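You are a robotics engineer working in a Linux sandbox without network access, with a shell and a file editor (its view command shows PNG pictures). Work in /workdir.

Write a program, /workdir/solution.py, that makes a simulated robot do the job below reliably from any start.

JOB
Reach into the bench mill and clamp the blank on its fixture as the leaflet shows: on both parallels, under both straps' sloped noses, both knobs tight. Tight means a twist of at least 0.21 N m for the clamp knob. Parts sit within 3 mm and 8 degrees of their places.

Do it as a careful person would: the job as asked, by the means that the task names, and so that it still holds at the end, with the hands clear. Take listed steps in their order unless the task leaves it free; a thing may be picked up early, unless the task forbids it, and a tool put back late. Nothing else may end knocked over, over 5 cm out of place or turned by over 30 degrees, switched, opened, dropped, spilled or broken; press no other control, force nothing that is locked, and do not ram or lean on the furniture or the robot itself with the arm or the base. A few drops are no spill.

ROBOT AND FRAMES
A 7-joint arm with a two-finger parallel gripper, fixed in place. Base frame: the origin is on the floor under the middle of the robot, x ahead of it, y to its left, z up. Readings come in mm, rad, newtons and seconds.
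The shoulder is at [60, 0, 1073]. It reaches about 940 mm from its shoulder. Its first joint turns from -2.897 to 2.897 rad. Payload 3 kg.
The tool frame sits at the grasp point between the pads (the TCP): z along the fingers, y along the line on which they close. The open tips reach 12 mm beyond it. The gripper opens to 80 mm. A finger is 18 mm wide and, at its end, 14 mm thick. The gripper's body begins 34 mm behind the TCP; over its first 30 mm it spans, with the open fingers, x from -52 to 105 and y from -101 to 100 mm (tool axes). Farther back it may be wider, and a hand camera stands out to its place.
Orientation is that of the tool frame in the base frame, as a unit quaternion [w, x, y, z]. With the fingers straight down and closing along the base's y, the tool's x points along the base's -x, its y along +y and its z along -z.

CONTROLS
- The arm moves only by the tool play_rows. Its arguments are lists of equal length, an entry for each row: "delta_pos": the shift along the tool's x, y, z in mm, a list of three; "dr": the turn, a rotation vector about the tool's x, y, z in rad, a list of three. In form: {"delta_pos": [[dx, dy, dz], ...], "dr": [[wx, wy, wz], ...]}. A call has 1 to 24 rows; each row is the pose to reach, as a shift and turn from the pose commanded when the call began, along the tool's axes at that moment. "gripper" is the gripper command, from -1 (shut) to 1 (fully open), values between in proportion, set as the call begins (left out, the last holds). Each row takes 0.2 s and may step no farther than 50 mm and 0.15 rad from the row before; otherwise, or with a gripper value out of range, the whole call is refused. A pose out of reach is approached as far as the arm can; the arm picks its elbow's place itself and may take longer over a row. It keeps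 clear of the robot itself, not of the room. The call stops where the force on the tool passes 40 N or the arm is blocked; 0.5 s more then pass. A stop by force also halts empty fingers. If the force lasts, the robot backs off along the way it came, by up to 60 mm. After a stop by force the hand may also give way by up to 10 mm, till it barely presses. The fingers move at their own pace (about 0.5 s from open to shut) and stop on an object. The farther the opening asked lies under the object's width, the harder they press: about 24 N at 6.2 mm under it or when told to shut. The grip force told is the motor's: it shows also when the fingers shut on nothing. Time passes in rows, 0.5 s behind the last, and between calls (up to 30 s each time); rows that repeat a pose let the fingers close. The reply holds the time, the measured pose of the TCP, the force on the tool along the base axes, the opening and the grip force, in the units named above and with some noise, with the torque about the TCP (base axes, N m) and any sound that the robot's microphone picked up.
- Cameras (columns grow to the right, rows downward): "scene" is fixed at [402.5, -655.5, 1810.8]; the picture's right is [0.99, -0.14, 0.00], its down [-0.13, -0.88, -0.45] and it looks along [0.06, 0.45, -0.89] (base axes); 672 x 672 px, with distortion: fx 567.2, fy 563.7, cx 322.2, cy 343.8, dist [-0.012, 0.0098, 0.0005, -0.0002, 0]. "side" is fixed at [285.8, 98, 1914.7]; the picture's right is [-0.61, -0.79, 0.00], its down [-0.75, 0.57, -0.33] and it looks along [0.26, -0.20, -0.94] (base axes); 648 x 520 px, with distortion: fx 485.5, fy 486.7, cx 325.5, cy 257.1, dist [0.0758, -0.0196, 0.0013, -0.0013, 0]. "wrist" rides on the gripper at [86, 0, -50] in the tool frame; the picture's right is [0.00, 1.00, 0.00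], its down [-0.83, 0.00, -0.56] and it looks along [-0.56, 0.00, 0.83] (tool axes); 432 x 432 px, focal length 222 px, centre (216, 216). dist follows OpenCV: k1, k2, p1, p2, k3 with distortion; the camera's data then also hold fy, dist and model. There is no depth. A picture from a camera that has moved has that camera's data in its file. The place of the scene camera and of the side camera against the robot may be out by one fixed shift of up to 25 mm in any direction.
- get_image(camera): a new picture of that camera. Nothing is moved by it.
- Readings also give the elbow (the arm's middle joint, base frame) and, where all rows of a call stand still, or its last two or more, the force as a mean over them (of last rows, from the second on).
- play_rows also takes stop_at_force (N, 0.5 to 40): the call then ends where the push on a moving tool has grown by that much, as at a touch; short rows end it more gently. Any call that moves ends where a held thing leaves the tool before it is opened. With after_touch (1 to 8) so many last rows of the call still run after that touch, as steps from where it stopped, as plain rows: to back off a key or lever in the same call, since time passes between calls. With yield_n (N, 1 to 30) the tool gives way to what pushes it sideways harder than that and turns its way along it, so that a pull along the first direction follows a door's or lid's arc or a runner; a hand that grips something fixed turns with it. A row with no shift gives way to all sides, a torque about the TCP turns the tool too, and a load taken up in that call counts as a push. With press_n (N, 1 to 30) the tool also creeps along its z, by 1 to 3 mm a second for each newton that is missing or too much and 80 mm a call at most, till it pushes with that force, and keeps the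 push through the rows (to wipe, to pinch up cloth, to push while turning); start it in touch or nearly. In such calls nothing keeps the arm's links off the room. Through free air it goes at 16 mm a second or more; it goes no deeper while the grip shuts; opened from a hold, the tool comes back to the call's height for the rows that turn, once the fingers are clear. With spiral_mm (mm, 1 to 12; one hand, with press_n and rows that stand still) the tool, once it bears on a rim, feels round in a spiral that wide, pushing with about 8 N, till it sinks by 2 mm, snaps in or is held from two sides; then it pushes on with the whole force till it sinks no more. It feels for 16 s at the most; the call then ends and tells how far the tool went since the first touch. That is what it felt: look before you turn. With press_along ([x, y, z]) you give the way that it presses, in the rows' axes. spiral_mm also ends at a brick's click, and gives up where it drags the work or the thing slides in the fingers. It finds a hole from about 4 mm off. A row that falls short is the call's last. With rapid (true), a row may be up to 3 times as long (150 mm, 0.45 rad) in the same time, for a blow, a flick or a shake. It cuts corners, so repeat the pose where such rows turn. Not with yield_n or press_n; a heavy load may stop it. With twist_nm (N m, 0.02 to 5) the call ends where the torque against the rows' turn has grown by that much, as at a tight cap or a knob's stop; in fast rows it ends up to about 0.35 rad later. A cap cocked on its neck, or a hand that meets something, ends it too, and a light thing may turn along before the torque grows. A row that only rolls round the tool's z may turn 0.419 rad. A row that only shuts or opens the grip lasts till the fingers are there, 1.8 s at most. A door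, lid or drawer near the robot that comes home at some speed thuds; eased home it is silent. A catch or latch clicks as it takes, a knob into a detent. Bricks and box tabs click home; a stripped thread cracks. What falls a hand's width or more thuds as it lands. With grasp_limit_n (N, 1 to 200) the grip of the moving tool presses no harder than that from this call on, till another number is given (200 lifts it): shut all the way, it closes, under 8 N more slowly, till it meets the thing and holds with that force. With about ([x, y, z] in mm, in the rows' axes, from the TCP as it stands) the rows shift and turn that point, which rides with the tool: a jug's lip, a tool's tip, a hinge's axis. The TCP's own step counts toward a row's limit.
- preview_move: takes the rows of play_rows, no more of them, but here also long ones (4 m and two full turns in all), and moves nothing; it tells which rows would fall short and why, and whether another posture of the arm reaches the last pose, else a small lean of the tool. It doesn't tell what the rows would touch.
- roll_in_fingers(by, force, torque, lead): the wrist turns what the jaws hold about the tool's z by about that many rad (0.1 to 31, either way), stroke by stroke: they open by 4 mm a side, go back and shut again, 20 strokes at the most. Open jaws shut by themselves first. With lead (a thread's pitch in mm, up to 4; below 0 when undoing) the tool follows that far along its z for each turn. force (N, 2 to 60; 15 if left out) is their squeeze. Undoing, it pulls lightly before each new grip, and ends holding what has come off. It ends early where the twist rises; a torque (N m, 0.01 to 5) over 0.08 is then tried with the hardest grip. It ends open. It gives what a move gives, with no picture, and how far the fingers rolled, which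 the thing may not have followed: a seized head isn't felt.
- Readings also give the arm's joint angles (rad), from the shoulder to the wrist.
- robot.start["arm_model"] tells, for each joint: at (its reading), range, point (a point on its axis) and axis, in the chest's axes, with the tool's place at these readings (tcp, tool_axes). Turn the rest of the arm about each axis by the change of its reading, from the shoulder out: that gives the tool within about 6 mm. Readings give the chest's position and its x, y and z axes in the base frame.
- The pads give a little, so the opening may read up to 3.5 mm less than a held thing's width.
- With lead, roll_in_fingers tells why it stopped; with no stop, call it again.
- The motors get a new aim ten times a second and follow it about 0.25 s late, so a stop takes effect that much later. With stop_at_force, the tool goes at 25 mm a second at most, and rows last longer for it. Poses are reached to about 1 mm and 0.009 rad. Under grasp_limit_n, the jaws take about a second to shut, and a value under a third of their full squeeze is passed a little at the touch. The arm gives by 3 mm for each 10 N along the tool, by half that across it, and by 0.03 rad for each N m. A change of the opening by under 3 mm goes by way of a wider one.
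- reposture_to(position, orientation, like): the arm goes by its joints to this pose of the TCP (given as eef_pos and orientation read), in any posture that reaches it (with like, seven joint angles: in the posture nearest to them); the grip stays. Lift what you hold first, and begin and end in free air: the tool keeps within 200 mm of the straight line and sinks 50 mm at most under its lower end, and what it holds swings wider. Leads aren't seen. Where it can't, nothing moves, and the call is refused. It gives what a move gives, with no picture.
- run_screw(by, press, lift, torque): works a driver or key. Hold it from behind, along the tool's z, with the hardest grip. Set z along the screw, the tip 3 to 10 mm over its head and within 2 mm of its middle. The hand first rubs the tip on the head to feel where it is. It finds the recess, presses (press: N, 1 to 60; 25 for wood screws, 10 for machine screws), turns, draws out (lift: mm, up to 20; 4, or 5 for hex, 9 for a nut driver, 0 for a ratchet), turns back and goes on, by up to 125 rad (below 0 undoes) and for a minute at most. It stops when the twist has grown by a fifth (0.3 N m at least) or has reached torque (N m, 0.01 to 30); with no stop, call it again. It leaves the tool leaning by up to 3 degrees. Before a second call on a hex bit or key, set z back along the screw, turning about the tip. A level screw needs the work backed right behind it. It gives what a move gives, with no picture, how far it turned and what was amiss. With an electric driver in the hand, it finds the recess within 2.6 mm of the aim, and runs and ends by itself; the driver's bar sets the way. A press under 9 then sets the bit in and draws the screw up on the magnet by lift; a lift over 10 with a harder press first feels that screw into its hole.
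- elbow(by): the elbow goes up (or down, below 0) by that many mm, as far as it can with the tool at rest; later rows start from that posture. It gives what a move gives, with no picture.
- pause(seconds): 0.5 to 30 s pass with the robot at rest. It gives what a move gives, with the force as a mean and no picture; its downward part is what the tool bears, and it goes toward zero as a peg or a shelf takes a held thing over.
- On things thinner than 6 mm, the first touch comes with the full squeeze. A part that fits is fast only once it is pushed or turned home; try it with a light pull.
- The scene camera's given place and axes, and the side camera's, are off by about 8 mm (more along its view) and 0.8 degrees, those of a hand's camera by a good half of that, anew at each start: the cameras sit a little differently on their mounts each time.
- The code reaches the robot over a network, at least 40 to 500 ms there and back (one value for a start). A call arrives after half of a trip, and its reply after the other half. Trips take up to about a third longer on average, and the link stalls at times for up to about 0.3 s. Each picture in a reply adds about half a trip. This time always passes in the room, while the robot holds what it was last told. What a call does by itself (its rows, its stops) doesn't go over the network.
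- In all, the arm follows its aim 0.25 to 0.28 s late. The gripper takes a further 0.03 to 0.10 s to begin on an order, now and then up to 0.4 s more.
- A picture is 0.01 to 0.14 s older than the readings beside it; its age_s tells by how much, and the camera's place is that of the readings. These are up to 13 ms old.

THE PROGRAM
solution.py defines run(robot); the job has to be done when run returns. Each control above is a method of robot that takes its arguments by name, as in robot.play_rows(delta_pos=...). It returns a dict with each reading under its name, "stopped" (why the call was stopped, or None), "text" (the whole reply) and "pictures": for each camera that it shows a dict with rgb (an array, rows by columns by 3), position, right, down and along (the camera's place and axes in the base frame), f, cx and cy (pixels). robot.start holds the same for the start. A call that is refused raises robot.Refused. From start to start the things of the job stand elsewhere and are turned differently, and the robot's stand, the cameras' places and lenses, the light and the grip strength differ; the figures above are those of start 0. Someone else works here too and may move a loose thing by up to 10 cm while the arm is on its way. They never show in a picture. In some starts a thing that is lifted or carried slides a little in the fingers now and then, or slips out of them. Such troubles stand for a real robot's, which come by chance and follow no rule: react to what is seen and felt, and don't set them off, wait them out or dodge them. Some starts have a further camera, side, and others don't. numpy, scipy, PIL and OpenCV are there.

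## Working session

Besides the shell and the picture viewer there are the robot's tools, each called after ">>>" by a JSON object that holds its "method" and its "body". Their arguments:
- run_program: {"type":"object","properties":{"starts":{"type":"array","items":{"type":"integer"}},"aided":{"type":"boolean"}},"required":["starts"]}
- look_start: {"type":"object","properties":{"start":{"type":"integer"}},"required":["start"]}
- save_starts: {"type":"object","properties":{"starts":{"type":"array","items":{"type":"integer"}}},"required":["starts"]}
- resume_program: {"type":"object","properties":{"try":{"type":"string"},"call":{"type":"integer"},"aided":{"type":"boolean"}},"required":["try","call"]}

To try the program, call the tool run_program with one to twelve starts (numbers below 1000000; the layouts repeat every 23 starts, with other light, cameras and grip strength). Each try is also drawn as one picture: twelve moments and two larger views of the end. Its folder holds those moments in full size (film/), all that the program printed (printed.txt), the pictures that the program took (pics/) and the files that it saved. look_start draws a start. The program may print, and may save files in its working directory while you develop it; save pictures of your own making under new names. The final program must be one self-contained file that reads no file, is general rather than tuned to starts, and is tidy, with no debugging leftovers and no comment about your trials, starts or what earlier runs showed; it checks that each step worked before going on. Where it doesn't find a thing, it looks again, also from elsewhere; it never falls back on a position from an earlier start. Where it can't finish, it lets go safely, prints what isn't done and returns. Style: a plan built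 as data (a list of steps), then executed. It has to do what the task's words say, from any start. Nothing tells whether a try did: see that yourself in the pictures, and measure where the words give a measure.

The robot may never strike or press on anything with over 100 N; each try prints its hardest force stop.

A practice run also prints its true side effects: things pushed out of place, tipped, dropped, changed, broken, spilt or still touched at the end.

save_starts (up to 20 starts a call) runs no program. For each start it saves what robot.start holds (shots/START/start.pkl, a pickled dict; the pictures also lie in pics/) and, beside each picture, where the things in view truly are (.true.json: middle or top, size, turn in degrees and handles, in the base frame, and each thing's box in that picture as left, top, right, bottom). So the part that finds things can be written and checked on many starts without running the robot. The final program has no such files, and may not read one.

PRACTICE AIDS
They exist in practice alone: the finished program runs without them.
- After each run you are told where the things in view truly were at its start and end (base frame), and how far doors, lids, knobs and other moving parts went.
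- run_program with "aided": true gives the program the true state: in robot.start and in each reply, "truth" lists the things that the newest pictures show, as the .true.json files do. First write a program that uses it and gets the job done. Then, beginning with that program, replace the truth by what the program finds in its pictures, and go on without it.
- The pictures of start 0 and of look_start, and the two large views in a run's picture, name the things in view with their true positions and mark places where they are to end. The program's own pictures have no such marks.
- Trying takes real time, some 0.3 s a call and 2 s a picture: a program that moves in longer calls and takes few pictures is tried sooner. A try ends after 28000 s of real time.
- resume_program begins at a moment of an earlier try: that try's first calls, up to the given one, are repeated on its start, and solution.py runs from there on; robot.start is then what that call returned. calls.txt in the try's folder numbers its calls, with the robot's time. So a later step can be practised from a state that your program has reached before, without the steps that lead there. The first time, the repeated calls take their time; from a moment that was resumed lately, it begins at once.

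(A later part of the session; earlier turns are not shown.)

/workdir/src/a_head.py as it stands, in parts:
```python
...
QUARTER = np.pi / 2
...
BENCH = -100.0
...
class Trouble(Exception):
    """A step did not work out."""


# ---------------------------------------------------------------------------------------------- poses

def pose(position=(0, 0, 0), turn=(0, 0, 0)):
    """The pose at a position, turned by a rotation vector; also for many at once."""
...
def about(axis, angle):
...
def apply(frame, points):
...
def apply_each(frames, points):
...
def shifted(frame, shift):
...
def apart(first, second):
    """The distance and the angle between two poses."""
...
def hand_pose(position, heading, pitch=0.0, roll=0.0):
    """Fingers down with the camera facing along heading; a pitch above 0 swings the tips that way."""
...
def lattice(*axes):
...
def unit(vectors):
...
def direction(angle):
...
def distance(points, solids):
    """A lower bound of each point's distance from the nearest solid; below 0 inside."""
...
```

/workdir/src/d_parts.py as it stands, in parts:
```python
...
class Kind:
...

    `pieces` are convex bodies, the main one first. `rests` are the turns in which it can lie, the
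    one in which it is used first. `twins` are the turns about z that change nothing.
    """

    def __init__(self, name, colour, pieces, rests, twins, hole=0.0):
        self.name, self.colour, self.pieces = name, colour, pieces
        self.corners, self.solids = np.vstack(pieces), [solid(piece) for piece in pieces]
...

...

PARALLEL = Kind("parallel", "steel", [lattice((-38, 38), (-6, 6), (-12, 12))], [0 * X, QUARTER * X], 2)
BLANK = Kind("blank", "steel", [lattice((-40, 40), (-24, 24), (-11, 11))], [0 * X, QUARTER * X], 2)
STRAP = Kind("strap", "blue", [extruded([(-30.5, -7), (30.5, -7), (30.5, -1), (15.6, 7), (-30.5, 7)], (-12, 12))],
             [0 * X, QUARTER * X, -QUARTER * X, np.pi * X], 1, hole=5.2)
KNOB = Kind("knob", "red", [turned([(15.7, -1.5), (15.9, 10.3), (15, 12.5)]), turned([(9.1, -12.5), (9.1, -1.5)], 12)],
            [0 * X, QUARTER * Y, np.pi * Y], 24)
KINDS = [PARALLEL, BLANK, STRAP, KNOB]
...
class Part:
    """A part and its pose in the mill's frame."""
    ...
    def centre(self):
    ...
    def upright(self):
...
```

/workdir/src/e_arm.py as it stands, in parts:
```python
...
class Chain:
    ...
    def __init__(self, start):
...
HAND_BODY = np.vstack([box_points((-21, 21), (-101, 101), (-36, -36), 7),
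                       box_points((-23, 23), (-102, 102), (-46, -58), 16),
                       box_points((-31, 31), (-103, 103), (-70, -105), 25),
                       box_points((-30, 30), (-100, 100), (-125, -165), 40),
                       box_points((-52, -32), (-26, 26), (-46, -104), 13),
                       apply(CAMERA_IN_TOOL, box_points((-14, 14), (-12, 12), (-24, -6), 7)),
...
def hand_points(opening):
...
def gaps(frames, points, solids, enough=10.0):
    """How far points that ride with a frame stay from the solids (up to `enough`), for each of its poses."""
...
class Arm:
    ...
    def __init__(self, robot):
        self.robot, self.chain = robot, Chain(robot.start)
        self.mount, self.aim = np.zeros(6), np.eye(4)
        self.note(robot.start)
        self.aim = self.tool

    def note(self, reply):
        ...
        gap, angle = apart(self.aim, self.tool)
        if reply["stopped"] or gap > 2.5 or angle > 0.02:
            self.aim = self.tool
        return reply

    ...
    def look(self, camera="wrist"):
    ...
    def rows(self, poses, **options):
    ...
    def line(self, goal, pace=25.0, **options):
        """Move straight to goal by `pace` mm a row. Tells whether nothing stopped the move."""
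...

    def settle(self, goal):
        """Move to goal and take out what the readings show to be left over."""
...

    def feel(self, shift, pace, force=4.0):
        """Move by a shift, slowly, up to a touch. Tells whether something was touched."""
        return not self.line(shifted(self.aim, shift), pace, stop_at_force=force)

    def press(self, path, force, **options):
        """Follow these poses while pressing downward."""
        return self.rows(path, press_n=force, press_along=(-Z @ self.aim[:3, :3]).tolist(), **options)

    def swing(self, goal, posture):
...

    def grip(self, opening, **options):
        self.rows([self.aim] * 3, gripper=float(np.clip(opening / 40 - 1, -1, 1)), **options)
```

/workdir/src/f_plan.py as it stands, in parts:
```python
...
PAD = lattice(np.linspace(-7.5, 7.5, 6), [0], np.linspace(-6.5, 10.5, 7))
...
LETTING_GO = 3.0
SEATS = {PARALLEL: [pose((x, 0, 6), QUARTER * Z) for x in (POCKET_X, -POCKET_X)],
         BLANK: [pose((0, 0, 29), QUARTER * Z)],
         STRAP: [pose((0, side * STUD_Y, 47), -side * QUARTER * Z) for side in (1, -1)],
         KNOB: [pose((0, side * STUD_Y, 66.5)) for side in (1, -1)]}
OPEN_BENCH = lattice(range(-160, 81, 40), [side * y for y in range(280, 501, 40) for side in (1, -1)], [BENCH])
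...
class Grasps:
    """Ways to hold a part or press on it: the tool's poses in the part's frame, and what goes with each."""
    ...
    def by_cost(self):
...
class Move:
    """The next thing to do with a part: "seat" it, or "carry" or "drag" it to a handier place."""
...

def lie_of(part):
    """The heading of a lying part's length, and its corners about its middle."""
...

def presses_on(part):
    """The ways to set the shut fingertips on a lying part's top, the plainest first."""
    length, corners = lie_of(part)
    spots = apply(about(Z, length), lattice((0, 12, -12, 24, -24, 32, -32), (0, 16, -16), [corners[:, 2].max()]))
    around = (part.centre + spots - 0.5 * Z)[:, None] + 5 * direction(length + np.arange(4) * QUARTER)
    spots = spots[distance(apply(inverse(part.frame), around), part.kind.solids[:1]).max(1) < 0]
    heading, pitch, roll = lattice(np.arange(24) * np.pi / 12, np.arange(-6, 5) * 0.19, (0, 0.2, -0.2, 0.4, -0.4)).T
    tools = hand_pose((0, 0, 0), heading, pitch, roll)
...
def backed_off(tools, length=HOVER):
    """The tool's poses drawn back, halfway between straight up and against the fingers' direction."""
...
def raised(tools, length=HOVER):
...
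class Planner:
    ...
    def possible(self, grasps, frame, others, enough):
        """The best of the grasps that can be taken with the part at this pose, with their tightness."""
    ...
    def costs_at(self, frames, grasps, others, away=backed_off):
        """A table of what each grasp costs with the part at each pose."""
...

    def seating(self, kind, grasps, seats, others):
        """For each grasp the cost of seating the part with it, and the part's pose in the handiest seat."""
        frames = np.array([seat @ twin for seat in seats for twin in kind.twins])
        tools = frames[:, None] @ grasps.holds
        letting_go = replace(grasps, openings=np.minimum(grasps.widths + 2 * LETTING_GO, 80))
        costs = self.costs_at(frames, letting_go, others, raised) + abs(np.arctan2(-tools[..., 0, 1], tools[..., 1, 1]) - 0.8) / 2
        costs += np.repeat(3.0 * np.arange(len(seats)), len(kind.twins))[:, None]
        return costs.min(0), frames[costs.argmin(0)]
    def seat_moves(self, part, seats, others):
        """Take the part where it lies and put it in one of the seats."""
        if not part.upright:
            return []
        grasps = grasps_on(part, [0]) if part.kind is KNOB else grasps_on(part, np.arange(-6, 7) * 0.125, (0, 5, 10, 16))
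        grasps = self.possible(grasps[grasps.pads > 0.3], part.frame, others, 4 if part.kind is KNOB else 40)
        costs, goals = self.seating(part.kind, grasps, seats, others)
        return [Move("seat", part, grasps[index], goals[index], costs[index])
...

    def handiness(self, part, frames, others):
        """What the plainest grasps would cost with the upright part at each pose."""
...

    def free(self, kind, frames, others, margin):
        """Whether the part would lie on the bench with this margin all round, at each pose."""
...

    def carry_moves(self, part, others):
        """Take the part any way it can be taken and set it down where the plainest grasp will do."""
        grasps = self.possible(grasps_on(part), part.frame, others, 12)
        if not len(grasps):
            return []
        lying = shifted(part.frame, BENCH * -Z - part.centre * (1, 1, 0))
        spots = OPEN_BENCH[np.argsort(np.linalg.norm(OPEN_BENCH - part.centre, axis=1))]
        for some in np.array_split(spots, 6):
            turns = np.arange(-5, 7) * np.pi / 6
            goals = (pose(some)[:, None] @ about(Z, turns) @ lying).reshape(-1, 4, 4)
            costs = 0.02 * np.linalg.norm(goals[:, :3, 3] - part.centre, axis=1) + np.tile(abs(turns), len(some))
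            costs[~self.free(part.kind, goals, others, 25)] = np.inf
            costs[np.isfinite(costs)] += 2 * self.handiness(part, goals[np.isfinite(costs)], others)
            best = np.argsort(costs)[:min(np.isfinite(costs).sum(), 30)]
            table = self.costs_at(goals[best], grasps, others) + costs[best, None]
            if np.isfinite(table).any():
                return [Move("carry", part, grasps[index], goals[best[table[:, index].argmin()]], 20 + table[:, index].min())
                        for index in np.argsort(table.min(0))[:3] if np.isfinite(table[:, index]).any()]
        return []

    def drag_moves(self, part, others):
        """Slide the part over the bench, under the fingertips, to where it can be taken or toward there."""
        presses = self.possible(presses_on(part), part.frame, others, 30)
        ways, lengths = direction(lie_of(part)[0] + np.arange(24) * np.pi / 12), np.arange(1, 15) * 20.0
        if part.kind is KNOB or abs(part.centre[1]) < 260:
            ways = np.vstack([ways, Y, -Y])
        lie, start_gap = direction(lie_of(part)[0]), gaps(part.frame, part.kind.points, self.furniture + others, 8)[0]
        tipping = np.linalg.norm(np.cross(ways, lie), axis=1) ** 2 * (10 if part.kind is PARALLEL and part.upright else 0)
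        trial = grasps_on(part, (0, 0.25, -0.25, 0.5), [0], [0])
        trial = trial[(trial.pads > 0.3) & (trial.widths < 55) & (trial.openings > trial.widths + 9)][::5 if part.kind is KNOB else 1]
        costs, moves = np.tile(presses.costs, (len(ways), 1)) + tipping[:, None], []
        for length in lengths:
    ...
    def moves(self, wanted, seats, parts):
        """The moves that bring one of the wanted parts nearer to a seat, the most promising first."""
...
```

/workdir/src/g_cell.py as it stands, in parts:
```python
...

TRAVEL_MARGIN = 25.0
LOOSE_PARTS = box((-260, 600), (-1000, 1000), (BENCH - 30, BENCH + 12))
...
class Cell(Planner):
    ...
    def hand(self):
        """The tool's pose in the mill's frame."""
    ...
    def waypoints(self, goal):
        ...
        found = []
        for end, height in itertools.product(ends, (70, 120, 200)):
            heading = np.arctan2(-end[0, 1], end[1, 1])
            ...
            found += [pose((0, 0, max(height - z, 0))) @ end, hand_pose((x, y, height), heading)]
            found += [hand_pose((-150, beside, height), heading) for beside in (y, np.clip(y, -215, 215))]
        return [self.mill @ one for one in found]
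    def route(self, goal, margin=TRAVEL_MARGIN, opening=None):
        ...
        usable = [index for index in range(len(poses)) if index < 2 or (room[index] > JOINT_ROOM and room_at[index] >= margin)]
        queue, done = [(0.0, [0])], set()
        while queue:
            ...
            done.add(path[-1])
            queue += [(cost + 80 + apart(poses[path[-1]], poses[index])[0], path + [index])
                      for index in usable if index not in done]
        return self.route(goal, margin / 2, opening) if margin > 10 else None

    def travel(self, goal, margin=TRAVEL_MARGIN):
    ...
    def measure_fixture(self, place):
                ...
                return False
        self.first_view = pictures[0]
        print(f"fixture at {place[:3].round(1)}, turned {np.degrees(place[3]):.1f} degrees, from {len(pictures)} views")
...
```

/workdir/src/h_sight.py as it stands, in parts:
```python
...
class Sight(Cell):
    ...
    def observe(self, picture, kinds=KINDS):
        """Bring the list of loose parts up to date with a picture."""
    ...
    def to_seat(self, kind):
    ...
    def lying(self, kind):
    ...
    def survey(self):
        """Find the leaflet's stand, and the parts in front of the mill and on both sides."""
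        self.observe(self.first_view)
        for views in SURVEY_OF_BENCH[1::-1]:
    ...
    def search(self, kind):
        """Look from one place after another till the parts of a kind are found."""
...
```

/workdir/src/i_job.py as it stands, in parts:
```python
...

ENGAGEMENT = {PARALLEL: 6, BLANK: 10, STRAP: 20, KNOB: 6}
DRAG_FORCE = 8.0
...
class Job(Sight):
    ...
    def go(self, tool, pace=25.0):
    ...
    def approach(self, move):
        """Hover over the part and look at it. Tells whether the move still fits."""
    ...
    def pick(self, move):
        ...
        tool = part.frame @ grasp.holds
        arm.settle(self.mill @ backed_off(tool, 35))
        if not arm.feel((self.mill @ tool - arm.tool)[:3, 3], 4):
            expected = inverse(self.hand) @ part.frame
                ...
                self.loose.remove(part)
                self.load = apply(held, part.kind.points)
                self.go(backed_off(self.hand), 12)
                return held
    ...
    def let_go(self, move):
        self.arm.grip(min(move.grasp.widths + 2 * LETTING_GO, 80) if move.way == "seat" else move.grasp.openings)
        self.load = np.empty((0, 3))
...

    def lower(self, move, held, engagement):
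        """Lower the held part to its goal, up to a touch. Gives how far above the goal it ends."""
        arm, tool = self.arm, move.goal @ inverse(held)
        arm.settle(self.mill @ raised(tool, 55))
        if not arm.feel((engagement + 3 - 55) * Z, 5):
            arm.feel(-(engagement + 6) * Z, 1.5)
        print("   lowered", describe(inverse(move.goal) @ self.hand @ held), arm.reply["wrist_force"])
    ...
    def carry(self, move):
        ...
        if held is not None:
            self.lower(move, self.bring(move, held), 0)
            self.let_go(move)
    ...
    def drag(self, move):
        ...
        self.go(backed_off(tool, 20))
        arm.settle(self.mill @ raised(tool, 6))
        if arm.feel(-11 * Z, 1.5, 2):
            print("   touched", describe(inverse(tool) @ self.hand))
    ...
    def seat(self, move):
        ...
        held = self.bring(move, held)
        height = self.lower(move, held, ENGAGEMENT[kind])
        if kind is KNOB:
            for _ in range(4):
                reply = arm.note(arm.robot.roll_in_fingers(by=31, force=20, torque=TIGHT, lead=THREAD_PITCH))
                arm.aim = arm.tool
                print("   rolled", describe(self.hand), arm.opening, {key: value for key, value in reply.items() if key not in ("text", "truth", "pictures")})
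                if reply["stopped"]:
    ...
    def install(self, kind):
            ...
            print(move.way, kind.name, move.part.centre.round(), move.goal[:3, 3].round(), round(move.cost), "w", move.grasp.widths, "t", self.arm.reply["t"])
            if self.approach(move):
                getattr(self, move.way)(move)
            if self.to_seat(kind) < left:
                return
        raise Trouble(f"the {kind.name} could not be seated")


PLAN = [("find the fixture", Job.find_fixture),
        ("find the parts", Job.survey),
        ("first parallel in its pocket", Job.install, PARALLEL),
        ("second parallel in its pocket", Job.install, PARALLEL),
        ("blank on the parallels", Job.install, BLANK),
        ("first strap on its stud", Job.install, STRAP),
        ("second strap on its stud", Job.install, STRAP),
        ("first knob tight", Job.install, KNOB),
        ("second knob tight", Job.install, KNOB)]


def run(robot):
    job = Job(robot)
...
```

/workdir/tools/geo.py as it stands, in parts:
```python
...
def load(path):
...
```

View /workdir/view/a.png

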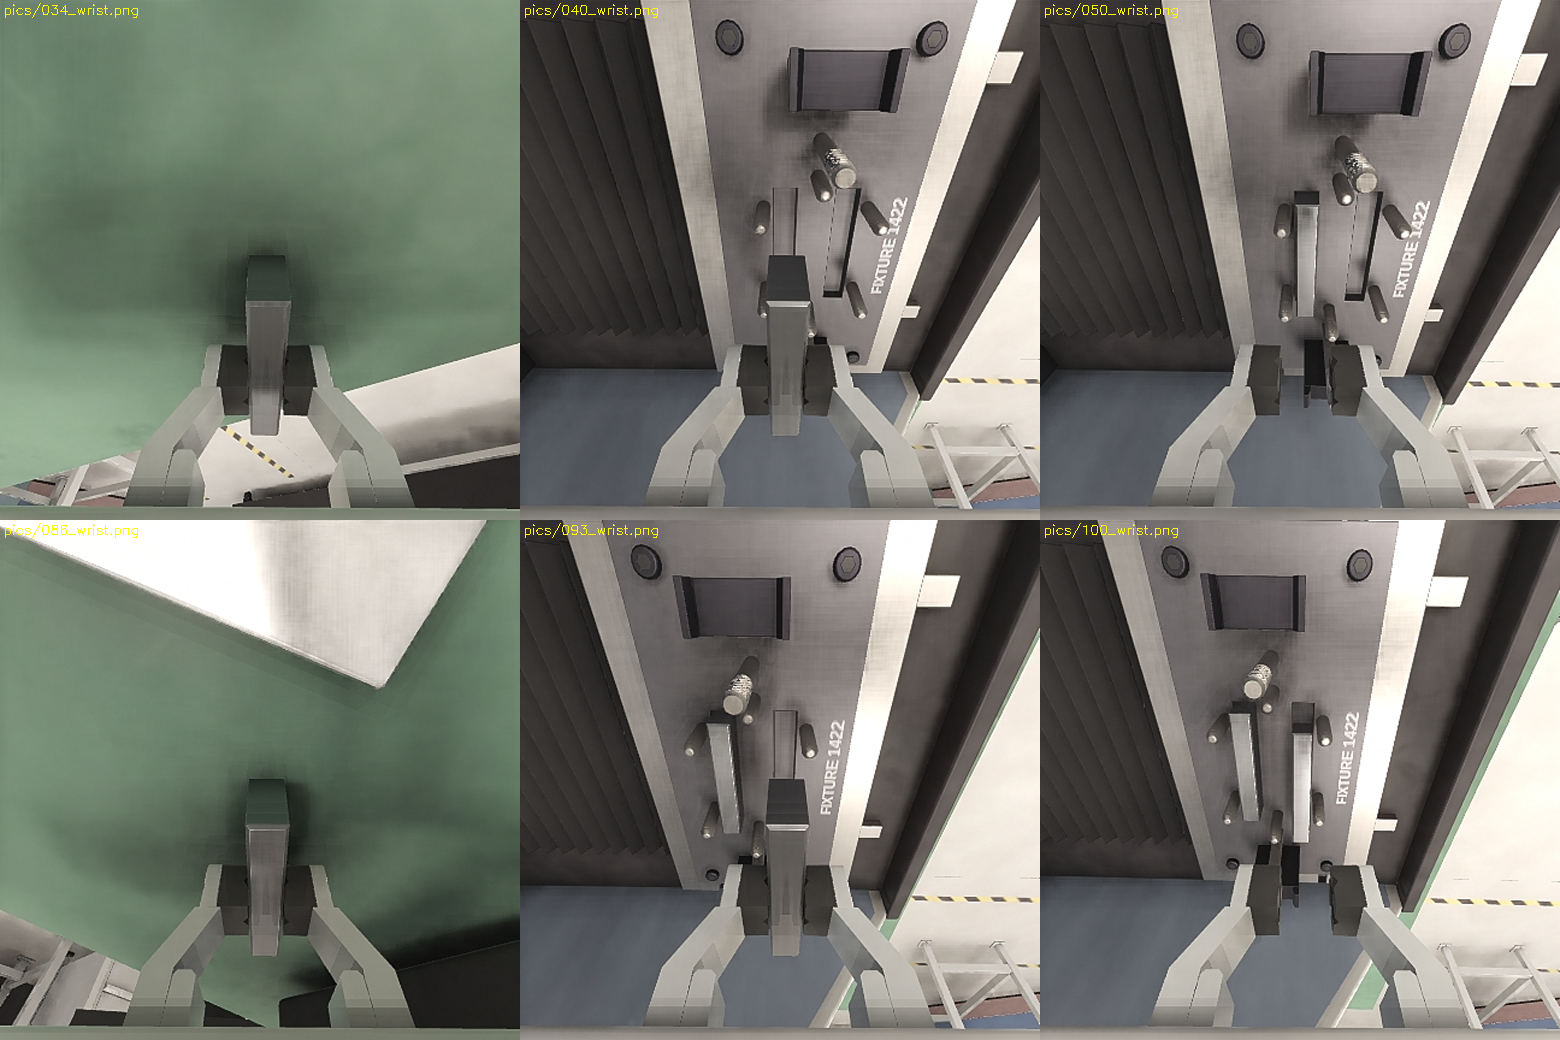

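```bash
cd /workdir/tools; cat > aims.py <<'E'
from db import *
np.set_printoptions(suppress=True,linewidth=200)
log=pickle.load(open(glob.glob('/workdir/runs/'+sys.argv[1]+'*')[0]+'/log.pkl','rb'))
def P(p,q): w,*v=q; return pose(p,Rotation.from_quat([*v,w]).as_rotvec())
aim=None
for i,(n,kw,r) in enumerate(log):
    if not isinstance(r,dict) or 'eef_pos' not in r: continue
    T=P(r['eef_pos'],r['orientation'])
    if n=='reposture_to': aim=P(kw['position'],kw['orientation'])
    elif n=='play_rows': aim=aim@pose(kw['delta_pos'][-1],kw['dr'][-1])
    else: aim=T
    if int(sys.argv[2])<=i<=int(sys.argv[3]): print(i,n[:6],len(kw.get('dr',[])),aim[:3,3].round(1),(T-aim)[:3,3].round(1),np.degrees(turn_of(T@inverse(aim))).round(2),(r['stopped'] or '')[:20])
    if r['stopped']: aim[:3,3]=T[:3,3]
E
python3 aims.py 012 22 68; python3 aims.py 012 126 135
```

```text
23 play_r 3 [-89.8 674.5 800.1] [-0.2 -0.1  0.8] [-0.14  0.21 -0.18] 
24 play_r 2 [-89.8 674.5 799.1] [-0.1  0.   0.5] [-0.14  0.21 -0.18] 
25 play_r 10 [-89.7 674.4 764.6] [-0.2  0.1 -0.6] [-0.14  0.21 -0.18] 
26 play_r 3 [-89.7 674.4 764.6] [-0.2  0.1 -0.5] [-0.14  0.21 -0.18] 
28 play_r 7 [-89.8 674.6 834.1] [ 0.1 -0.4 -0.7] [-0. -0.  0.] 
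29 repost 0 [ 38.8 554.7 961.1] [ 0.5 -0.4  0.5] [-0.14  0.21 -0.11] 
30 repost 0 [ 191.4  402.8 1041.1] [ 0.2 -0.6  0. ] [ 0.15  0.06 -0.16] 
31 repost 0 [309.2 521.1 929.2] [ 0.5 -0.3 -0.3] [ 0.07 -0.    0.2 ] 
33 play_r 2 [309.6 520.7 914.5] [-0.2  0.5 -0.7] [-0.18 -0.03  0.19] 
34 play_r 2 [309.6 520.7 915.5] [ 0.5  0.7 -0.2] [-0.18 -0.03  0.19] 
35 play_r 11 [309.6 520.7 869.5] [-0.6  0.2  0. ] [-0.18 -0.03  0.19] 
36 play_r 10 [309.6 520.7 857.5] [0.3 0.8 7.5] [-0.18 -0.03  0.19] stopped in row 6: th
37 play_r 3 [309.9 521.5 865. ] [-1.5 -0.7 -7.7] [ 0.48 -0.55 -0.06] stopped in row 3: it
38 play_r 3 [308.4 520.8 857.3] [ 0.  -0.  -0.4] [ 0.48 -0.55 -0.06] 
39 play_r 4 [309.1 521.4 926.9] [ 1.  -1.3  0.5] [ 0.48 -0.55 -0.17] 
41 play_r 3 [309.1 521.4 926.9] [ 0.8 -1.3  0.3] [ 0.48 -0.55 -0.06] 
42 repost 0 [192.3 401.9 961.1] [-0.5 -0.3  0.6] [ 0.02 -0.26 -0.  ] 
43 repost 0 [-18.2 611.4 961.1] [0.2 0.3 0.5] [-0.15 -0.17  0.08] 
44 repost 0 [ 82.9 713.  830.9] [ 0.4 -0.4 -0.3] [-0.17 -0.07 -0.  ] 
46 play_r 3 [ 84.  708.8 796.5] [ 0.9 -0.2 -1.5] [-0.17 -0.07  0.2 ] 
47 play_r 2 [ 83.  708.8 797.5] [ 0.6 -0.5 -1. ] [-0.26 -0.14  0.3 ] 
48 play_r 10 [ 84.4 702.9 763. ] [ 0.1 -0.5  0.4] [-0.26 -0.14  0.3 ] 
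49 play_r 3 [ 84.4 702.9 763. ] [-0.  -0.7  0.2] [-0.26  0.    0.19] 
51 play_r 7 [ 82.4 715.2 831.9] [-0.6 -0.3  0.1] [ 0.17 -0.15  0.03] 
52 repost 0 [  9.6 705.2 834.8] [ 1.2 -0.1 -0.5] [-0.17  0.09 -0.13] 
54 play_r 2 [  9.8 705.6 818.7] [ 0.  -0.2 -0.5] [ 0.19 -0.08 -0.13] 
55 play_r 2 [  9.8 705.6 819.7] [-0.1 -0.2 -0.9] [ 0.17  0.07 -0.16] 
56 play_r 12 [  9.8 705.6 767.7] [ 0.1  0.2 -0.6] [ 0.19 -0.08 -0.13] 
57 play_r 6 [  9.8 705.6 761.7] [0.3 0.2 1.5] [ 0.1  -0.01 -0.14] stopped in row 6: th
58 play_r 3 [ 10.1 705.8 763.2] [0. 0. 0.] [ 0.1  -0.01 -0.14] 
59 play_r 4 [  8.  718.9 831.9] [ 0.2 -0.5  0.4] [ 0.1  -0.01 -0.14] 
61 play_r 3 [  8.  718.9 831.9] [ 0.2 -0.6  0.2] [ 0.1  -0.01 -0.14] 
62 repost 0 [ 13.7 681.6 835.1] [ 0.1 -0.2  0.6] [-0.01  0.16  0.19] 
64 play_r 3 [ 13.8 680.6 800.1] [ 0.6 -0.4  0.6] [-0.1   0.24  0.25] 
65 play_r 2 [ 12.8 680.6 799.1] [ 0.5 -1.   0.6] [-0.1   0.24  0.25] 
66 play_r 10 [ 13.3 681.7 764.5] [0.2 0.7 0.4] [-0.1   0.24  0.25] 
67 play_r 3 [ 13.3 681.7 764.5] [0.2 0.7 0.5] [-0.1   0.24  0.25] 
126 repost 0 [ 343.6  251.3 1041.1] [ 0.6 -0.1  0.8] [ 0.    0.   -0.08] 
127 repost 0 [538.1 258.7 911.1] [ 0.2 -0.2 -0.7] [ 0.02  0.06 -0.14] 
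128 repost 0 [538.1 258.7 826.9] [0.4 0.5 0.7] [ 0.02  0.06 -0.14] 
130 play_r 3 [535.7 263.7 792.5] [1.9 1.5 0.4] [-0.04 -0.04  0.03] 
131 play_r 2 [533.7 262.7 792.5] [1.2 0.4 0.6] [-0.12 -0.12 -0.08] 
132 play_r 10 [531.2 269.  757.4] [-0.3 -0.3  0.5] [-0.04 -0.04  0.03] 
133 play_r 3 [531.2 269.  757.4] [-0.1 -0.3  0.8] [0.02 0.06 0.04] 
135 play_r 7 [537.7 257.4 827. ] [-0.3 -0.3  0.6] [-0.06 -0.1  -0.01] 
```

```bash
cd /workdir; python3 - <<'E'
s=open('src/f_plan.py').read()
a=s.index('def lie_of('); b=s.index('def presses_on(')
s=s[:a]+'''def length_heading(frames):
    """The heading of a part's length; for a knob on its side, of its axis."""
    lengthwise = np.where(abs(frames[..., 2:3, 0]) < 0.7, frames[..., :2, 0], frames[..., :2, 2])
    return np.arctan2(lengthwise[..., 1], lengthwise[..., 0])


def heading_of(tools):
    """The hand's heading, counted so that the last joint's stop lies where the count wraps."""
    return (np.arctan2(-tools[..., 0, 1], tools[..., 1, 1]) + 2.3) % (2 * np.pi)


def grasps_on(part, pitches=np.arange(-9, 7) * 0.125, offsets=(0, 5, 10, 16, 24, 31), rises=(-9, -6, -3, 0, 3)):
    """The ways to close the pads on two sides of a part, the plainest first."""
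    kind, axes = part.kind, part.frame[:3, :3].T
    across = np.vstack([axes, -axes])
    if kind is KNOB:
        level = unit(np.cross(axes[2], Z + 0.01 * X))
        across = Rotation.from_rotvec(np.outer(np.arange(24) * np.pi / 12, axes[2])).apply(level)
        offsets = [0] if part.upright else (0, 3, 6, 10)
    across = across[abs(across[:, 2]) < 0.6]
    ahead = unit(np.cross(across, Z))
    sides = pose(np.tile(part.centre, (len(across), 1)))
    sides[:, :3, :3] = np.stack([ahead, across, np.cross(ahead, across)], 2)
    spans = apply_each(inverse(sides) @ part.frame, kind.corners)
    side, pitch, offset, rise = lattice(range(len(sides)), pitches, np.union1d(offsets, np.negative(offsets)), rises).T
    side = side.astype(int)
    holds = inverse(part.frame) @ sides[side] @ hand_pose(np.c_[offset, 0 * rise, spans[side, :, 2].max(1) + rise], 0, pitch)
    widths = np.ptp(spans[..., 1], axis=1).round()[side]
    sunk = (widths / 2 - 1.5)[:, None, None] * holds[:, None, :3, 1]
    pads = np.min([(distance(apply_each(holds, PAD) + way * sunk, kind.solids[:1]) < 0).mean(1) for way in (1, -1)], 0)
    costs = 10 * abs(pitch) + 10 * abs(across[side, 2]) + 0.25 * abs(offset) + 12 * (0.7 - pads).clip(0) + 5.0 * (widths > 55)
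    usable = np.flatnonzero((widths < 77) & (pads > 0.09))
    usable = usable[gaps(holds[usable], HAND_BODY, kind.solids[:1], 3) > 2]
    both = np.r_[usable, usable[widths[usable] < 70]]
    narrow = np.arange(len(both)) >= len(usable)
    openings = np.minimum(widths[both] + np.where(narrow, 5, 14), 80)
    return Grasps(holds[both], widths[both], openings, pads[both], costs[both] + 2.0 * narrow).by_cost()


def setting_down(kind, grasps):
    """For each grasp the best way to put the part on a level: a cost, the quarter turns that it will
    still lack to be upright, and its pose over the origin, along x, as it is let go."""
    pitches = np.arange(-18, 13) * 0.0625
    tools = hand_pose((0, 0, 0), 0, pitches)[:, None]
    frames = tools @ inverse(grasps.holds)
    upward = frames[..., 2, :3]
    tilt = np.arccos(np.clip(abs(upward[..., 2]) if kind.colour == "steel" else upward[..., 2], -1, 1))
    lacking = np.round(tilt / QUARTER)
    lean = np.maximum(abs(tilt - lacking * QUARTER), 0 if kind is KNOB else abs(upward[..., 0]))
    lowest = (upward @ kind.corners.T).min(-1)
    drop = (lowest + frames[..., 2, 3] - (tools[..., 2, :3] @ hand_points(0).T).min(-1) + 2).clip(0)
    costs = 40 * lacking + 20 * lean + 2 * drop + 3 * abs(pitches)[:, None]
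    costs[(lean > kind.settles) | (drop > 8)] = np.inf
    best = costs.argmin(0), np.arange(len(grasps))
    frames = frames[best]
    frames[:, :3, 3] = np.outer((drop - lowest)[best], Z)
    return costs[best], lacking[best], about(Z, -length_heading(frames)) @ frames


def next_grasps(kind, rest):
    """A few grasps that take a part on from a way of lying: to its seat, or else toward upright."""
    part = Part(kind, shifted(rest, -apply(rest, kind.corners)[:, 2].min() * Z))
    if part.upright:
        grasps = grasps_on(part, [0] if kind is KNOB else [0, 0.25, -0.25], [0], [0])
        return grasps[(grasps.widths < 55) & (grasps.openings > grasps.widths + 9)][::4 if kind is KNOB else 1]
    grasps = grasps_on(part)
    grasps = grasps[((part.frame[2] @ grasps.holds)[:, 3:] + (part.frame[2, :3] @ grasps.holds[:, :3, :3]) @ hand_points(0).T).min(1) > 2]
    grasps = replace(grasps, costs=grasps.costs + setting_down(kind, grasps)[0]).by_cost()[:6]
    return replace(grasps, costs=grasps.costs - grasps.costs[:1])


'''+s[b:]
s=s.replace('''    length, corners = lie_of(part)
    spots''','''    length, corners = length_heading(part.frame), apply(part.frame, part.kind.corners) - part.centre
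    spots''')
s=s.replace('''    around = (part.centre + spots - 0.5 * Z)[:, None] + 5 * direction(length + np.arange(4) * QUARTER)
    spots = spots[distance(apply(inverse(part.frame), around), part.kind.solids[:1]).max(1) < 0]
''','''    around = (part.centre + spots - 0.5 * Z)[:, None] + 5 * direction(length + np.arange(4) * QUARTER)
    spots = spots[(distance(apply(inverse(part.frame), around), part.kind.solids[:1]).max(1) < 0) | ~spots[:, :2].any(1)]
''')
s=s.replace('''    def seating(self, kind, grasps, seats, others):''','''    def seating(self, part, grasps, seats, others):''')
s=s.replace('''        frames = np.array([seat @ twin for seat in seats for twin in kind.twins])
        tools = frames[:, None] @ grasps.holds
''','''        frames = np.array([seat @ twin for seat in seats for twin in part.kind.twins])
        turns = heading_of(frames[:, None] @ grasps.holds) - heading_of(part.frame @ grasps.holds)
''').replace("+ abs(np.arctan2(-tools[..., 0, 1], tools[..., 1, 1]) - 0.8) / 2","+ abs(turns)").replace("len(kind.twins))[:, None]","len(part.kind.twins))[:, None]").replace("self.seating(part.kind,","self.seating(part,")
s=s.replace("if not part.upright:\n            return []","if not part.upright or part.centre[2] > BENCH + 30:\n            return []")
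a=s.index('    def handiness('); b=s.index('    def free(')
s=s[:a]+s[b:]
a=s.index('    def carry_moves('); b=s.index('    def drag_moves(')
s=s[:a]+'''    def carry_moves(self, part, others):
        """Take the part any way it can be taken, and set it down more upright or in a handier place."""
        kind, grasps = part.kind, grasps_on(part)
        grasps = replace(grasps, costs=grasps.costs + setting_down(kind, grasps)[0]).by_cost()
        grasps = self.possible(grasps, part.frame, others, 12)
        if not len(grasps):
            return []
        poses = setting_down(kind, grasps)[2]
        rest = min((twin @ about(Y, np.pi * flip) for twin in kind.rests for flip in (0, 1)), key=lambda rest: -rest[2, :3] @ poses[0, 2, :3])
        rest = poses[0] if kind is KNOB and abs(rest[2, 2]) < 0.5 else about(Z, -length_heading(rest)) @ rest
        rest = shifted(rest, -rest[:3, 3] * (1, 1, 0))
        rest = shifted(rest, -apply(rest, kind.corners)[:, 2].min() * Z)
        following = next_grasps(kind, rest)
        spots = OPEN_BENCH[np.argsort(np.linalg.norm(OPEN_BENCH - part.centre, axis=1))]
        for some in np.array_split(spots, 6):
            places = (pose(some)[:, None] @ about(Z, np.arange(12) * np.pi / 6)).reshape(-1, 4, 4)
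            places = places[self.free(kind, places @ rest, others, 25)]
            costs = 0.02 * np.linalg.norm(places[:, :3, 3] - part.centre, axis=1) + 0.03 * (-100 - places[:, 0, 3]).clip(0)
            costs += 2 * self.costs_at(places @ rest, following, others).min(1, initial=np.inf)
            best = np.argsort(costs)[:min(np.isfinite(costs).sum(), 40)]
            putting = replace(grasps, holds=poses @ grasps.holds)
            table = self.costs_at(places[best], putting, others) + costs[best, None]
            table += abs(heading_of(places[best, None] @ putting.holds) - heading_of(part.frame @ grasps.holds))
            if np.isfinite(table).any():
                return [Move("carry", part, grasps[index], places[best[table[:, index].argmin()]] @ poses[index], table[:, index].min())
                        for index in np.argsort(table.min(0))[:3] if np.isfinite(table[:, index]).any()]
        return []

'''+s[b:]
s=s.replace("lie_of(part)[0]","length_heading(part.frame)")
s=s.replace('''        trial = grasps_on(part, (0, 0.25, -0.25, 0.5), [0], [0])
        trial = trial[(trial.pads > 0.3) & (trial.widths < 55) & (trial.openings > trial.widths + 9)][::5 if part.kind is KNOB else 1]
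''','''        trial = next_grasps(part.kind, part.frame)
''')
open('src/f_plan.py','w').write(s)

s=open('src/d_parts.py').read()
s=s.replace("def __init__(self, name, colour, pieces, rests, twins, hole=0.0):\n        self.name, self.colour, self.pieces = name, colour, pieces","def __init__(self, name, colour, pieces, rests, twins, settles, hole=0.0):\n        self.name, self.colour, self.pieces, self.settles = name, colour, pieces, settles")
s=s.replace("`twins` are the turns about z that change nothing.","`twins` are the turns about z that change nothing. Let go with a\n    lean of up to `settles`, it falls into the nearest rest.")
s=s.replace("(-12, 12))], [0 * X, QUARTER * X], 2)","(-12, 12))], [0 * X, QUARTER * X], 2, 0.2)").replace("(-11, 11))], [0 * X, QUARTER * X], 2)","(-11, 11))], [0 * X, QUARTER * X], 2, 0.5)").replace("1, hole=5.2)","1, 0.5, hole=5.2)").replace("np.pi * Y], 24)","np.pi * Y], 24, 0.3)")
open('src/d_parts.py','w').write(s)

s=open('src/a_head.py').read()
s=s.replace('''    """A step did not work out."""
''','''    """A step did not work out."""


class Lost(Exception):
    """The held part has left the fingers."""
''')
open('src/a_head.py','w').write(s)

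s=open('src/e_arm.py').read()
s=s.replace("self.mount, self.aim = np.zeros(6), np.eye(4)\n        self.note(robot.start)\n        self.aim = self.tool","self.mount, self.aim, self.held_width = np.zeros(6), np.eye(4), 0.0\n        self.note(robot.start)\n        self.aim = self.tool")
s=s.replace('''        if reply["stopped"] or gap > 2.5 or angle > 0.02:
            self.aim = self.tool
''','''        if "lies on the row's line" in (reply["stopped"] or "") and angle < 0.02:
            self.aim = shifted(self.aim, self.tool[:3, 3] - self.aim[:3, 3])
        elif reply["stopped"] or gap > 4 or angle > 0.025:
            self.aim = self.tool
        if self.opening < self.held_width - 5:
            raise Lost
''')
a=s.index('    def settle('); b=s.index('    def feel(')
s=s[:a]+s[b:]
s=s.replace('''    def feel(self, shift, pace, force=4.0):
        """Move by a shift, slowly, up to a touch. Tells whether something was touched."""
        return not self.line(shifted(self.aim, shift), pace, stop_at_force=force)
''','''    def feel(self, goal, pace, force=4.0):
        """Move slowly toward goal, up to a touch. Tells whether something was touched."""
        return not self.line(goal, pace, stop_at_force=force)
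''')
s=s.replace('''        return self.rows(path, press_n=force, press_along=(-Z @ self.aim[:3, :3]).tolist(), **options)
''','''        reply = self.rows(path, press_n=force, press_along=(-Z @ self.aim[:3, :3]).tolist(), **options)
        self.aim = self.tool
        return reply
''')
s=s.replace('''    def grip(self, opening, **options):
''','''    def grip(self, opening, **options):
        self.held_width = 0.0
''')
open('src/e_arm.py','w').write(s)

s=open('src/g_cell.py').read()
s=s.replace('''        for end, height in itertools.product(ends, (70, 120, 200)):''','''        for end, height in itertools.product(ends, (60, 95, 140, 200)):''')
s=s.replace('''            found += [hand_pose((-150, beside, height), heading) for beside in (y, np.clip(y, -215, 215))]''','''            found += [hand_pose((front, beside, height), heading) for front in (-110, -150) for beside in {y, np.clip(y, -215, 215)}]''')
s=s.replace('''            queue += [(cost + 80 + apart(poses[path[-1]], poses[index])[0], path + [index])
                      for index in usable if index not in done]''','''            queue += [(cost + tolls[index] + np.linalg.norm(places[index] - places[path[-1]]), path + [index])
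                      for index in usable if index not in done]''')
s=s.replace('''        queue, done = [(0.0, [0])], set()''','''        places = (inverse(self.mill) @ poses)[:, :3, 3]
        tolls = 80 + 2 * (-110 - places[:, 0]).clip(0)
        queue, done = [(0.0, [0])], set()''')
s=s.replace("TRAVEL_MARGIN = 25.0","TRAVEL_MARGIN = 20.0").replace("if margin > 10 else None","if margin > 12 else None")
s=s.replace("self.first_view = pictures[0]","self.first_views = pictures")
open('src/g_cell.py','w').write(s)
s=open('src/h_sight.py').read()
s=s.replace("self.observe(self.first_view)","self.observe(self.first_views[0])")
open('src/h_sight.py','w').write(s)

s=open('src/i_job.py').read()
s=s.replace('''        arm.settle(self.mill @ backed_off(tool, 35))
        if not arm.feel((self.mill @ tool - arm.tool)[:3, 3], 4):''','''        self.go(backed_off(tool, 35))
        if not arm.feel(self.mill @ tool, 4):''')
s=s.replace('''                self.load = apply(held, part.kind.points)
''','''                self.load, arm.held_width, self.t0 = apply(held, part.kind.points), arm.opening, arm.reply["t"]
''')
s=s.replace('''        arm.settle(self.mill @ raised(tool, 55))
        if not arm.feel((engagement + 3 - 55) * Z, 5):
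            arm.feel(-(engagement + 6) * Z, 1.5)''','''        self.go(raised(tool, approach), 15)
        if not arm.feel(self.mill @ raised(tool, engagement + 3), 5):
            arm.feel(self.mill @ raised(tool, -3), 1.5)''').replace("def lower(self, move, held, engagement):","def lower(self, move, held, approach, engagement):")
s=s.replace("self.lower(move, self.bring(move, held), 0)","self.lower(move, self.bring(move, held), 15, 0)").replace("self.lower(move, held, ENGAGEMENT[kind])","self.lower(move, held, *ENGAGEMENT[kind])")
s=s.replace("{PARALLEL: 6, BLANK: 10, STRAP: 20, KNOB: 6}","{PARALLEL: (40, 7), BLANK: (25, 10), STRAP: (32, 20), KNOB: (18, 6)}")
s=s.replace('''        arm.settle(self.mill @ raised(tool, 6))
        if arm.feel(-11 * Z, 1.5, 2):''','''        self.go(raised(tool, 6))
        if arm.feel(self.mill @ raised(tool, -5), 1.5, 2):''')
s=s.replace('''            for _ in range(4):
                reply''','''            arm.held_width = 0
            for _ in range(3):
                reply''').replace('''{key: value for key, value in reply.items() if key not in ("text", "truth", "pictures")})''','''reply["wrist_force"], reply["ft_torque"])''')
s=s.replace('''        self.arm.grip(min(move.grasp.widths + 2 * LETTING_GO, 80) if''','''        print("   held for", round(self.arm.reply["t"] - self.t0, 1))
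        self.arm.grip(max(min(move.grasp.widths + 2 * LETTING_GO, 80), self.arm.opening) if''')
s=s.replace('''            if self.approach(move):
                getattr(self, move.way)(move)
''','''            try:
                if self.approach(move):
                    getattr(self, move.way)(move)
            except Lost:
                print("   LOST", kind.name, "after", round(self.arm.reply["t"] - self.t0, 1), "at", self.hand[:3, 3].round())
                self.load = np.empty((0, 3))
                self.arm.grip(move.grasp.widths)
                self.arm.line(self.mill @ raised(self.hand, max(30 - self.hand[2, 3], 0) if abs(self.hand[1, 3]) > 200 else 50))
                self.observe(self.arm.look())
                if len(self.lying(kind)) < self.to_seat(kind):
                    self.arm.grip(80)
                    for view in self.first_views:
                        self.travel(view.tool)
                        self.arm.look()
                    self.search(kind)
                if len(self.lying(kind)) < self.to_seat(kind):
                    print("   SKIPPED")
                    self.seated.append(Part(kind, move.goal if move.way == "seat" else pose((0, 0, -200))))
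''')
open('src/i_job.py','w').write(s)
E
cat > tools/t_turn.py <<'E'
from t_sim import *
pl,parts=setup(10)
for kind in KINDS:
    for r,rest in enumerate(kind.rests):
        if r==0: continue
        for xy,yaw in (((-60,-340),0.3),((-60,-340),1.7),((-100,300),0.9),((0,-250),0.1)):
            p=Part(kind,pose((*xy,BENCH),yaw*Z)@rest); t=time.time(); out=''
            for n in range(5):
                m=next(pl.moves([p],SEATS[kind],[p]),None)
                if m is None: out+='NONE'; break
                if m.way=='seat': out+='seat'; break
                T=m.goal@m.grasp.holds; h=np.arctan2(-T[0,1],T[1,1])
                out+=f'[{m.way[0]}{m.cost:.0f} {dsc(m)} pad{m.grasp.pads:.2f}> p{np.arcsin(T[:3,2]@direction(h)):.2f} up{m.goal[2,2]:.2f} dr{apply(m.goal,kind.corners)[:,2].min()-BENCH:.0f}]'
                g=m.goal
                if m.way=='carry':
                    R=max([q@about(Y,np.pi*f) for q in kind.rests for f in ((0,1) if kind.colour=='steel' else (0,))],key=lambda q:q[2,2]*g[2,2]+np.hypot(*q[2,:2])*np.hypot(*g[2,:2])+(q[2,1]*g[2,1] if kind is STRAP else 0)*0.1)
                    if kind.colour=='steel' or abs(R[2,2])>.5: R=[q for q in kind.rests if abs(q[2,2]-(abs(R[2,2]) if kind.colour=='steel' else R[2,2]))<.1][0]
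                    g=pose((*g[:2,3],BENCH),(length_heading(g)-length_heading(R))*Z)@R
                p.frame=g
            print(kind.name,r,xy,out,f'{time.time()-t:.0f}s',flush=True)
E
cd tools; export OMP_NUM_THREADS=1 OPENBLAS_NUM_THREADS=1; python3 build.py logwrap.py; timeout 500 python3 t_turn.py
```

```text
parallel 1 (-60, -340) [c46 h17 p0.00 r-0.0 w24 pad0.43> p0.00 up-0.00 dr0][c45 h30 p0.00 r-0.0 w24 pad0.43> p0.00 up-0.00 dr0][c45 h30 p0.00 r-0.0 w24 pad0.43> p0.00 up-0.00 dr0][c45 h30 p0.00 r-0.0 w24 pad0.43> p0.00 up-0.00 dr0][c45 h30 p0.00 r-0.0 w24 pad0.43> p0.00 up-0.00 dr0] 1s
parallel 1 (-60, -340) [c46 h-83 p0.00 r0.0 w24 pad0.43> p0.00 up0.00 dr0][c45 h-90 p0.00 r0.0 w24 pad0.43> p0.00 up0.00 dr0][c45 h-90 p0.00 r0.0 w24 pad0.43> p0.00 up0.00 dr0][c45 h-90 p0.00 r0.0 w24 pad0.43> p0.00 up0.00 dr0][c45 h-90 p0.00 r0.0 w24 pad0.43> p0.00 up0.00 dr0] 1s
parallel 1 (-100, 300) [c47 h-128 p0.00 r0.0 w24 pad0.43> p0.00 up-0.00 dr0][c45 h-120 p0.00 r0.0 w24 pad0.43> p0.00 up0.00 dr0][c45 h-120 p0.00 r0.0 w24 pad0.43> p0.00 up0.00 dr0][c45 h-120 p0.00 r0.0 w24 pad0.43> p0.00 up0.00 dr0][c45 h-120 p0.00 r0.0 w24 pad0.43> p0.00 up0.00 dr0] 1s
parallel 1 (0, -250) [d52 h-120 p-0.95 r0.0 w0 pad0.00> p-0.95 up0.00 dr0][c46 h-174 p0.00 r0.0 w24 pad0.43> p0.00 up0.00 dr0][c45 h180 p0.00 r0.0 w24 pad0.43> p0.00 up0.00 dr0][c45 h-180 p0.00 r0.0 w24 pad0.43> p0.00 up0.00 dr0][c45 h-180 p0.00 r0.0 w24 pad0.43> p0.00 up0.00 dr0] 2s
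blank 1 (-60, -340) [c41 h17 p0.00 r-0.0 w22 pad1.00> p0.00 up-0.00 dr0][c40 h30 p0.00 r-0.0 w22 pad1.00> p0.00 up-0.00 dr0][c40 h30 p0.00 r-0.0 w22 pad1.00> p0.00 up-0.00 dr0][c40 h30 p0.00 r-0.0 w22 pad1.00> p0.00 up-0.00 dr0][c40 h30 p0.00 r-0.0 w22 pad1.00> p0.00 up-0.00 dr0] 1s
blank 1 (-60, -340) [c41 h-83 p0.00 r0.0 w22 pad1.00> p0.00 up0.00 dr0][c40 h-90 p0.00 r0.0 w22 pad1.00> p0.00 up0.00 dr0][c40 h-90 p0.00 r0.0 w22 pad1.00> p0.00 up0.00 dr0][c40 h-90 p0.00 r0.0 w22 pad1.00> p0.00 up0.00 dr0][c40 h-90 p0.00 r0.0 w22 pad1.00> p0.00 up0.00 dr0] 1s
blank 1 (-100, 300) [c43 h-128 p0.13 r0.0 w22 pad1.00> p0.13 up-0.00 dr0][c40 h-120 p0.00 r0.0 w22 pad1.00> p0.00 up0.00 dr0][c40 h-120 p0.00 r0.0 w22 pad1.00> p0.00 up0.00 dr0][c40 h-120 p0.00 r0.0 w22 pad1.00> p0.00 up0.00 dr0][c40 h-120 p0.00 r0.0 w22 pad1.00> p0.00 up0.00 dr0] 1s
blank 1 (0, -250) [d49 h75 p0.76 r0.0 w0 pad0.00> p0.76 up0.00 dr0][c41 h-174 p0.00 r0.0 w22 pad1.00> p0.00 up0.00 dr0][c40 h180 p0.00 r0.0 w22 pad1.00> p0.00 up0.00 dr0][c40 h-180 p0.00 r0.0 w22 pad1.00> p0.00 up0.00 dr0][c40 h-180 p0.00 r0.0 w22 pad1.00> p0.00 up0.00 dr0] 1s
strap 1 (-60, -340) [c37 h107 p0.38 r-0.0 w61 pad0.17> p-0.94 up0.97 dr0]seat 0s
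strap 1 (-60, -340) [c38 h-173 p0.13 r0.0 w61 pad0.12> p-1.00 up0.90 dr0]seat 0s
strap 1 (-100, 300) [c43 h52 p-0.12 r-0.0 w14 pad0.74> p-0.12 up-0.00 dr0][c36 h-150 p0.38 r0.0 w61 pad0.17> p-0.94 up0.97 dr0]seat 1s
strap 1 (0, -250) [c43 h-84 p-0.88 r0.0 w61 pad0.26> p0.25 up0.90 dr0]seat 0s
strap 2 (-60, -340) [c38 h-73 p0.13 r-0.0 w61 pad0.12> p-1.00 up0.90 dr0]seat 0s
strap 2 (-60, -340) [c37 h7 p0.38 r0.0 w61 pad0.12> p-0.94 up0.97 dr0]seat 0s
strap 2 (-100, 300) [c39 h-38 p0.25 r0.0 w61 pad0.21> p-0.94 up0.93 dr0]seat 0s
strap 2 (0, -250) [c64 h-84 p-0.88 r0.0 w61 pad0.38> p-0.88 up0.00 dr0][c36 h-90 p0.25 r0.0 w61 pad0.21> p-0.94 up0.93 dr0]seat 1s
strap 3 (-60, -340) [c65 h-73 p0.13 r0.0 w61 pad0.31> p-1.00 up-0.43 dr0][c35 h-60 p0.25 r-0.0 w61 pad0.21> p-0.94 up0.93 dr0]seat 1s
strap 3 (-60, -340) [c65 h7 p0.50 r0.0 w61 pad0.33> p-0.94 up-0.13 dr0][c35 h-30 p0.38 r0.0 w61 pad0.17> p-0.94 up0.97 dr0]seat 1s
strap 3 (-100, 300) [c69 h-38 p0.25 r0.0 w61 pad0.38> p-1.00 up-0.32 dr0][c35 h-180 p0.38 r0.0 w61 pad0.17> p-0.94 up0.97 dr0]seat 0s
strap 3 (0, -250) [c72 h-84 p-0.88 r0.0 w61 pad0.29> p0.56 up-0.13 dr0][c36 h-90 p0.25 r0.0 w61 pad0.21> p-0.94 up0.93 dr0]seat 0s
knob 1 (-60, -340) [c30 h-163 p0.25 r-0.0 w32 pad0.29> p-1.06 up0.97 dr0]seat 1s
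knob 1 (-60, -340) [c46 h97 p0.00 r0.0 w32 pad0.48> p0.00 up0.00 dr0][c23 h-0 p0.63 r-0.0 w32 pad0.38> p-0.94 up1.00 dr0]seat 1s
knob 1 (-100, 300) [c28 h-128 p0.50 r-0.0 w32 pad0.43> p-0.94 up0.99 dr0]seat 0s
knob 1 (0, -250) [d54 h75 p0.76 r0.0 w0 pad0.00> p0.76 up0.00 dr0][c25 h-174 p0.38 r-0.0 w32 pad0.40> p-0.94 up0.97 dr0]seat 2s
knob 2 (-60, -340) [c57 h0 p0.50 r0.0 w32 pad0.24> p-0.94 up-0.13 dr0][c24 h-30 p0.38 r-0.0 w32 pad0.40> p-0.94 up0.97 dr0]seat 2s
knob 2 (-60, -340) [c57 h0 p0.50 r0.0 w32 pad0.24> p-0.94 up-0.13 dr0][c24 h60 p0.63 r0.0 w32 pad0.38> p-0.94 up1.00 dr0]seat 1s
knob 2 (-100, 300) [c59 h-135 p0.50 r-0.0 w32 pad0.24> p-0.94 up-0.13 dr0][c23 h180 p0.63 r0.0 w32 pad0.38> p-0.94 up1.00 dr0]seat 1s
knob 2 (0, -250) [c64 h-60 p-0.88 r0.0 w32 pad0.19> p0.63 up-0.07 dr0][c25 h90 p0.63 r0.0 w32 pad0.38> p-0.94 up1.00 dr0]seat 1s
```

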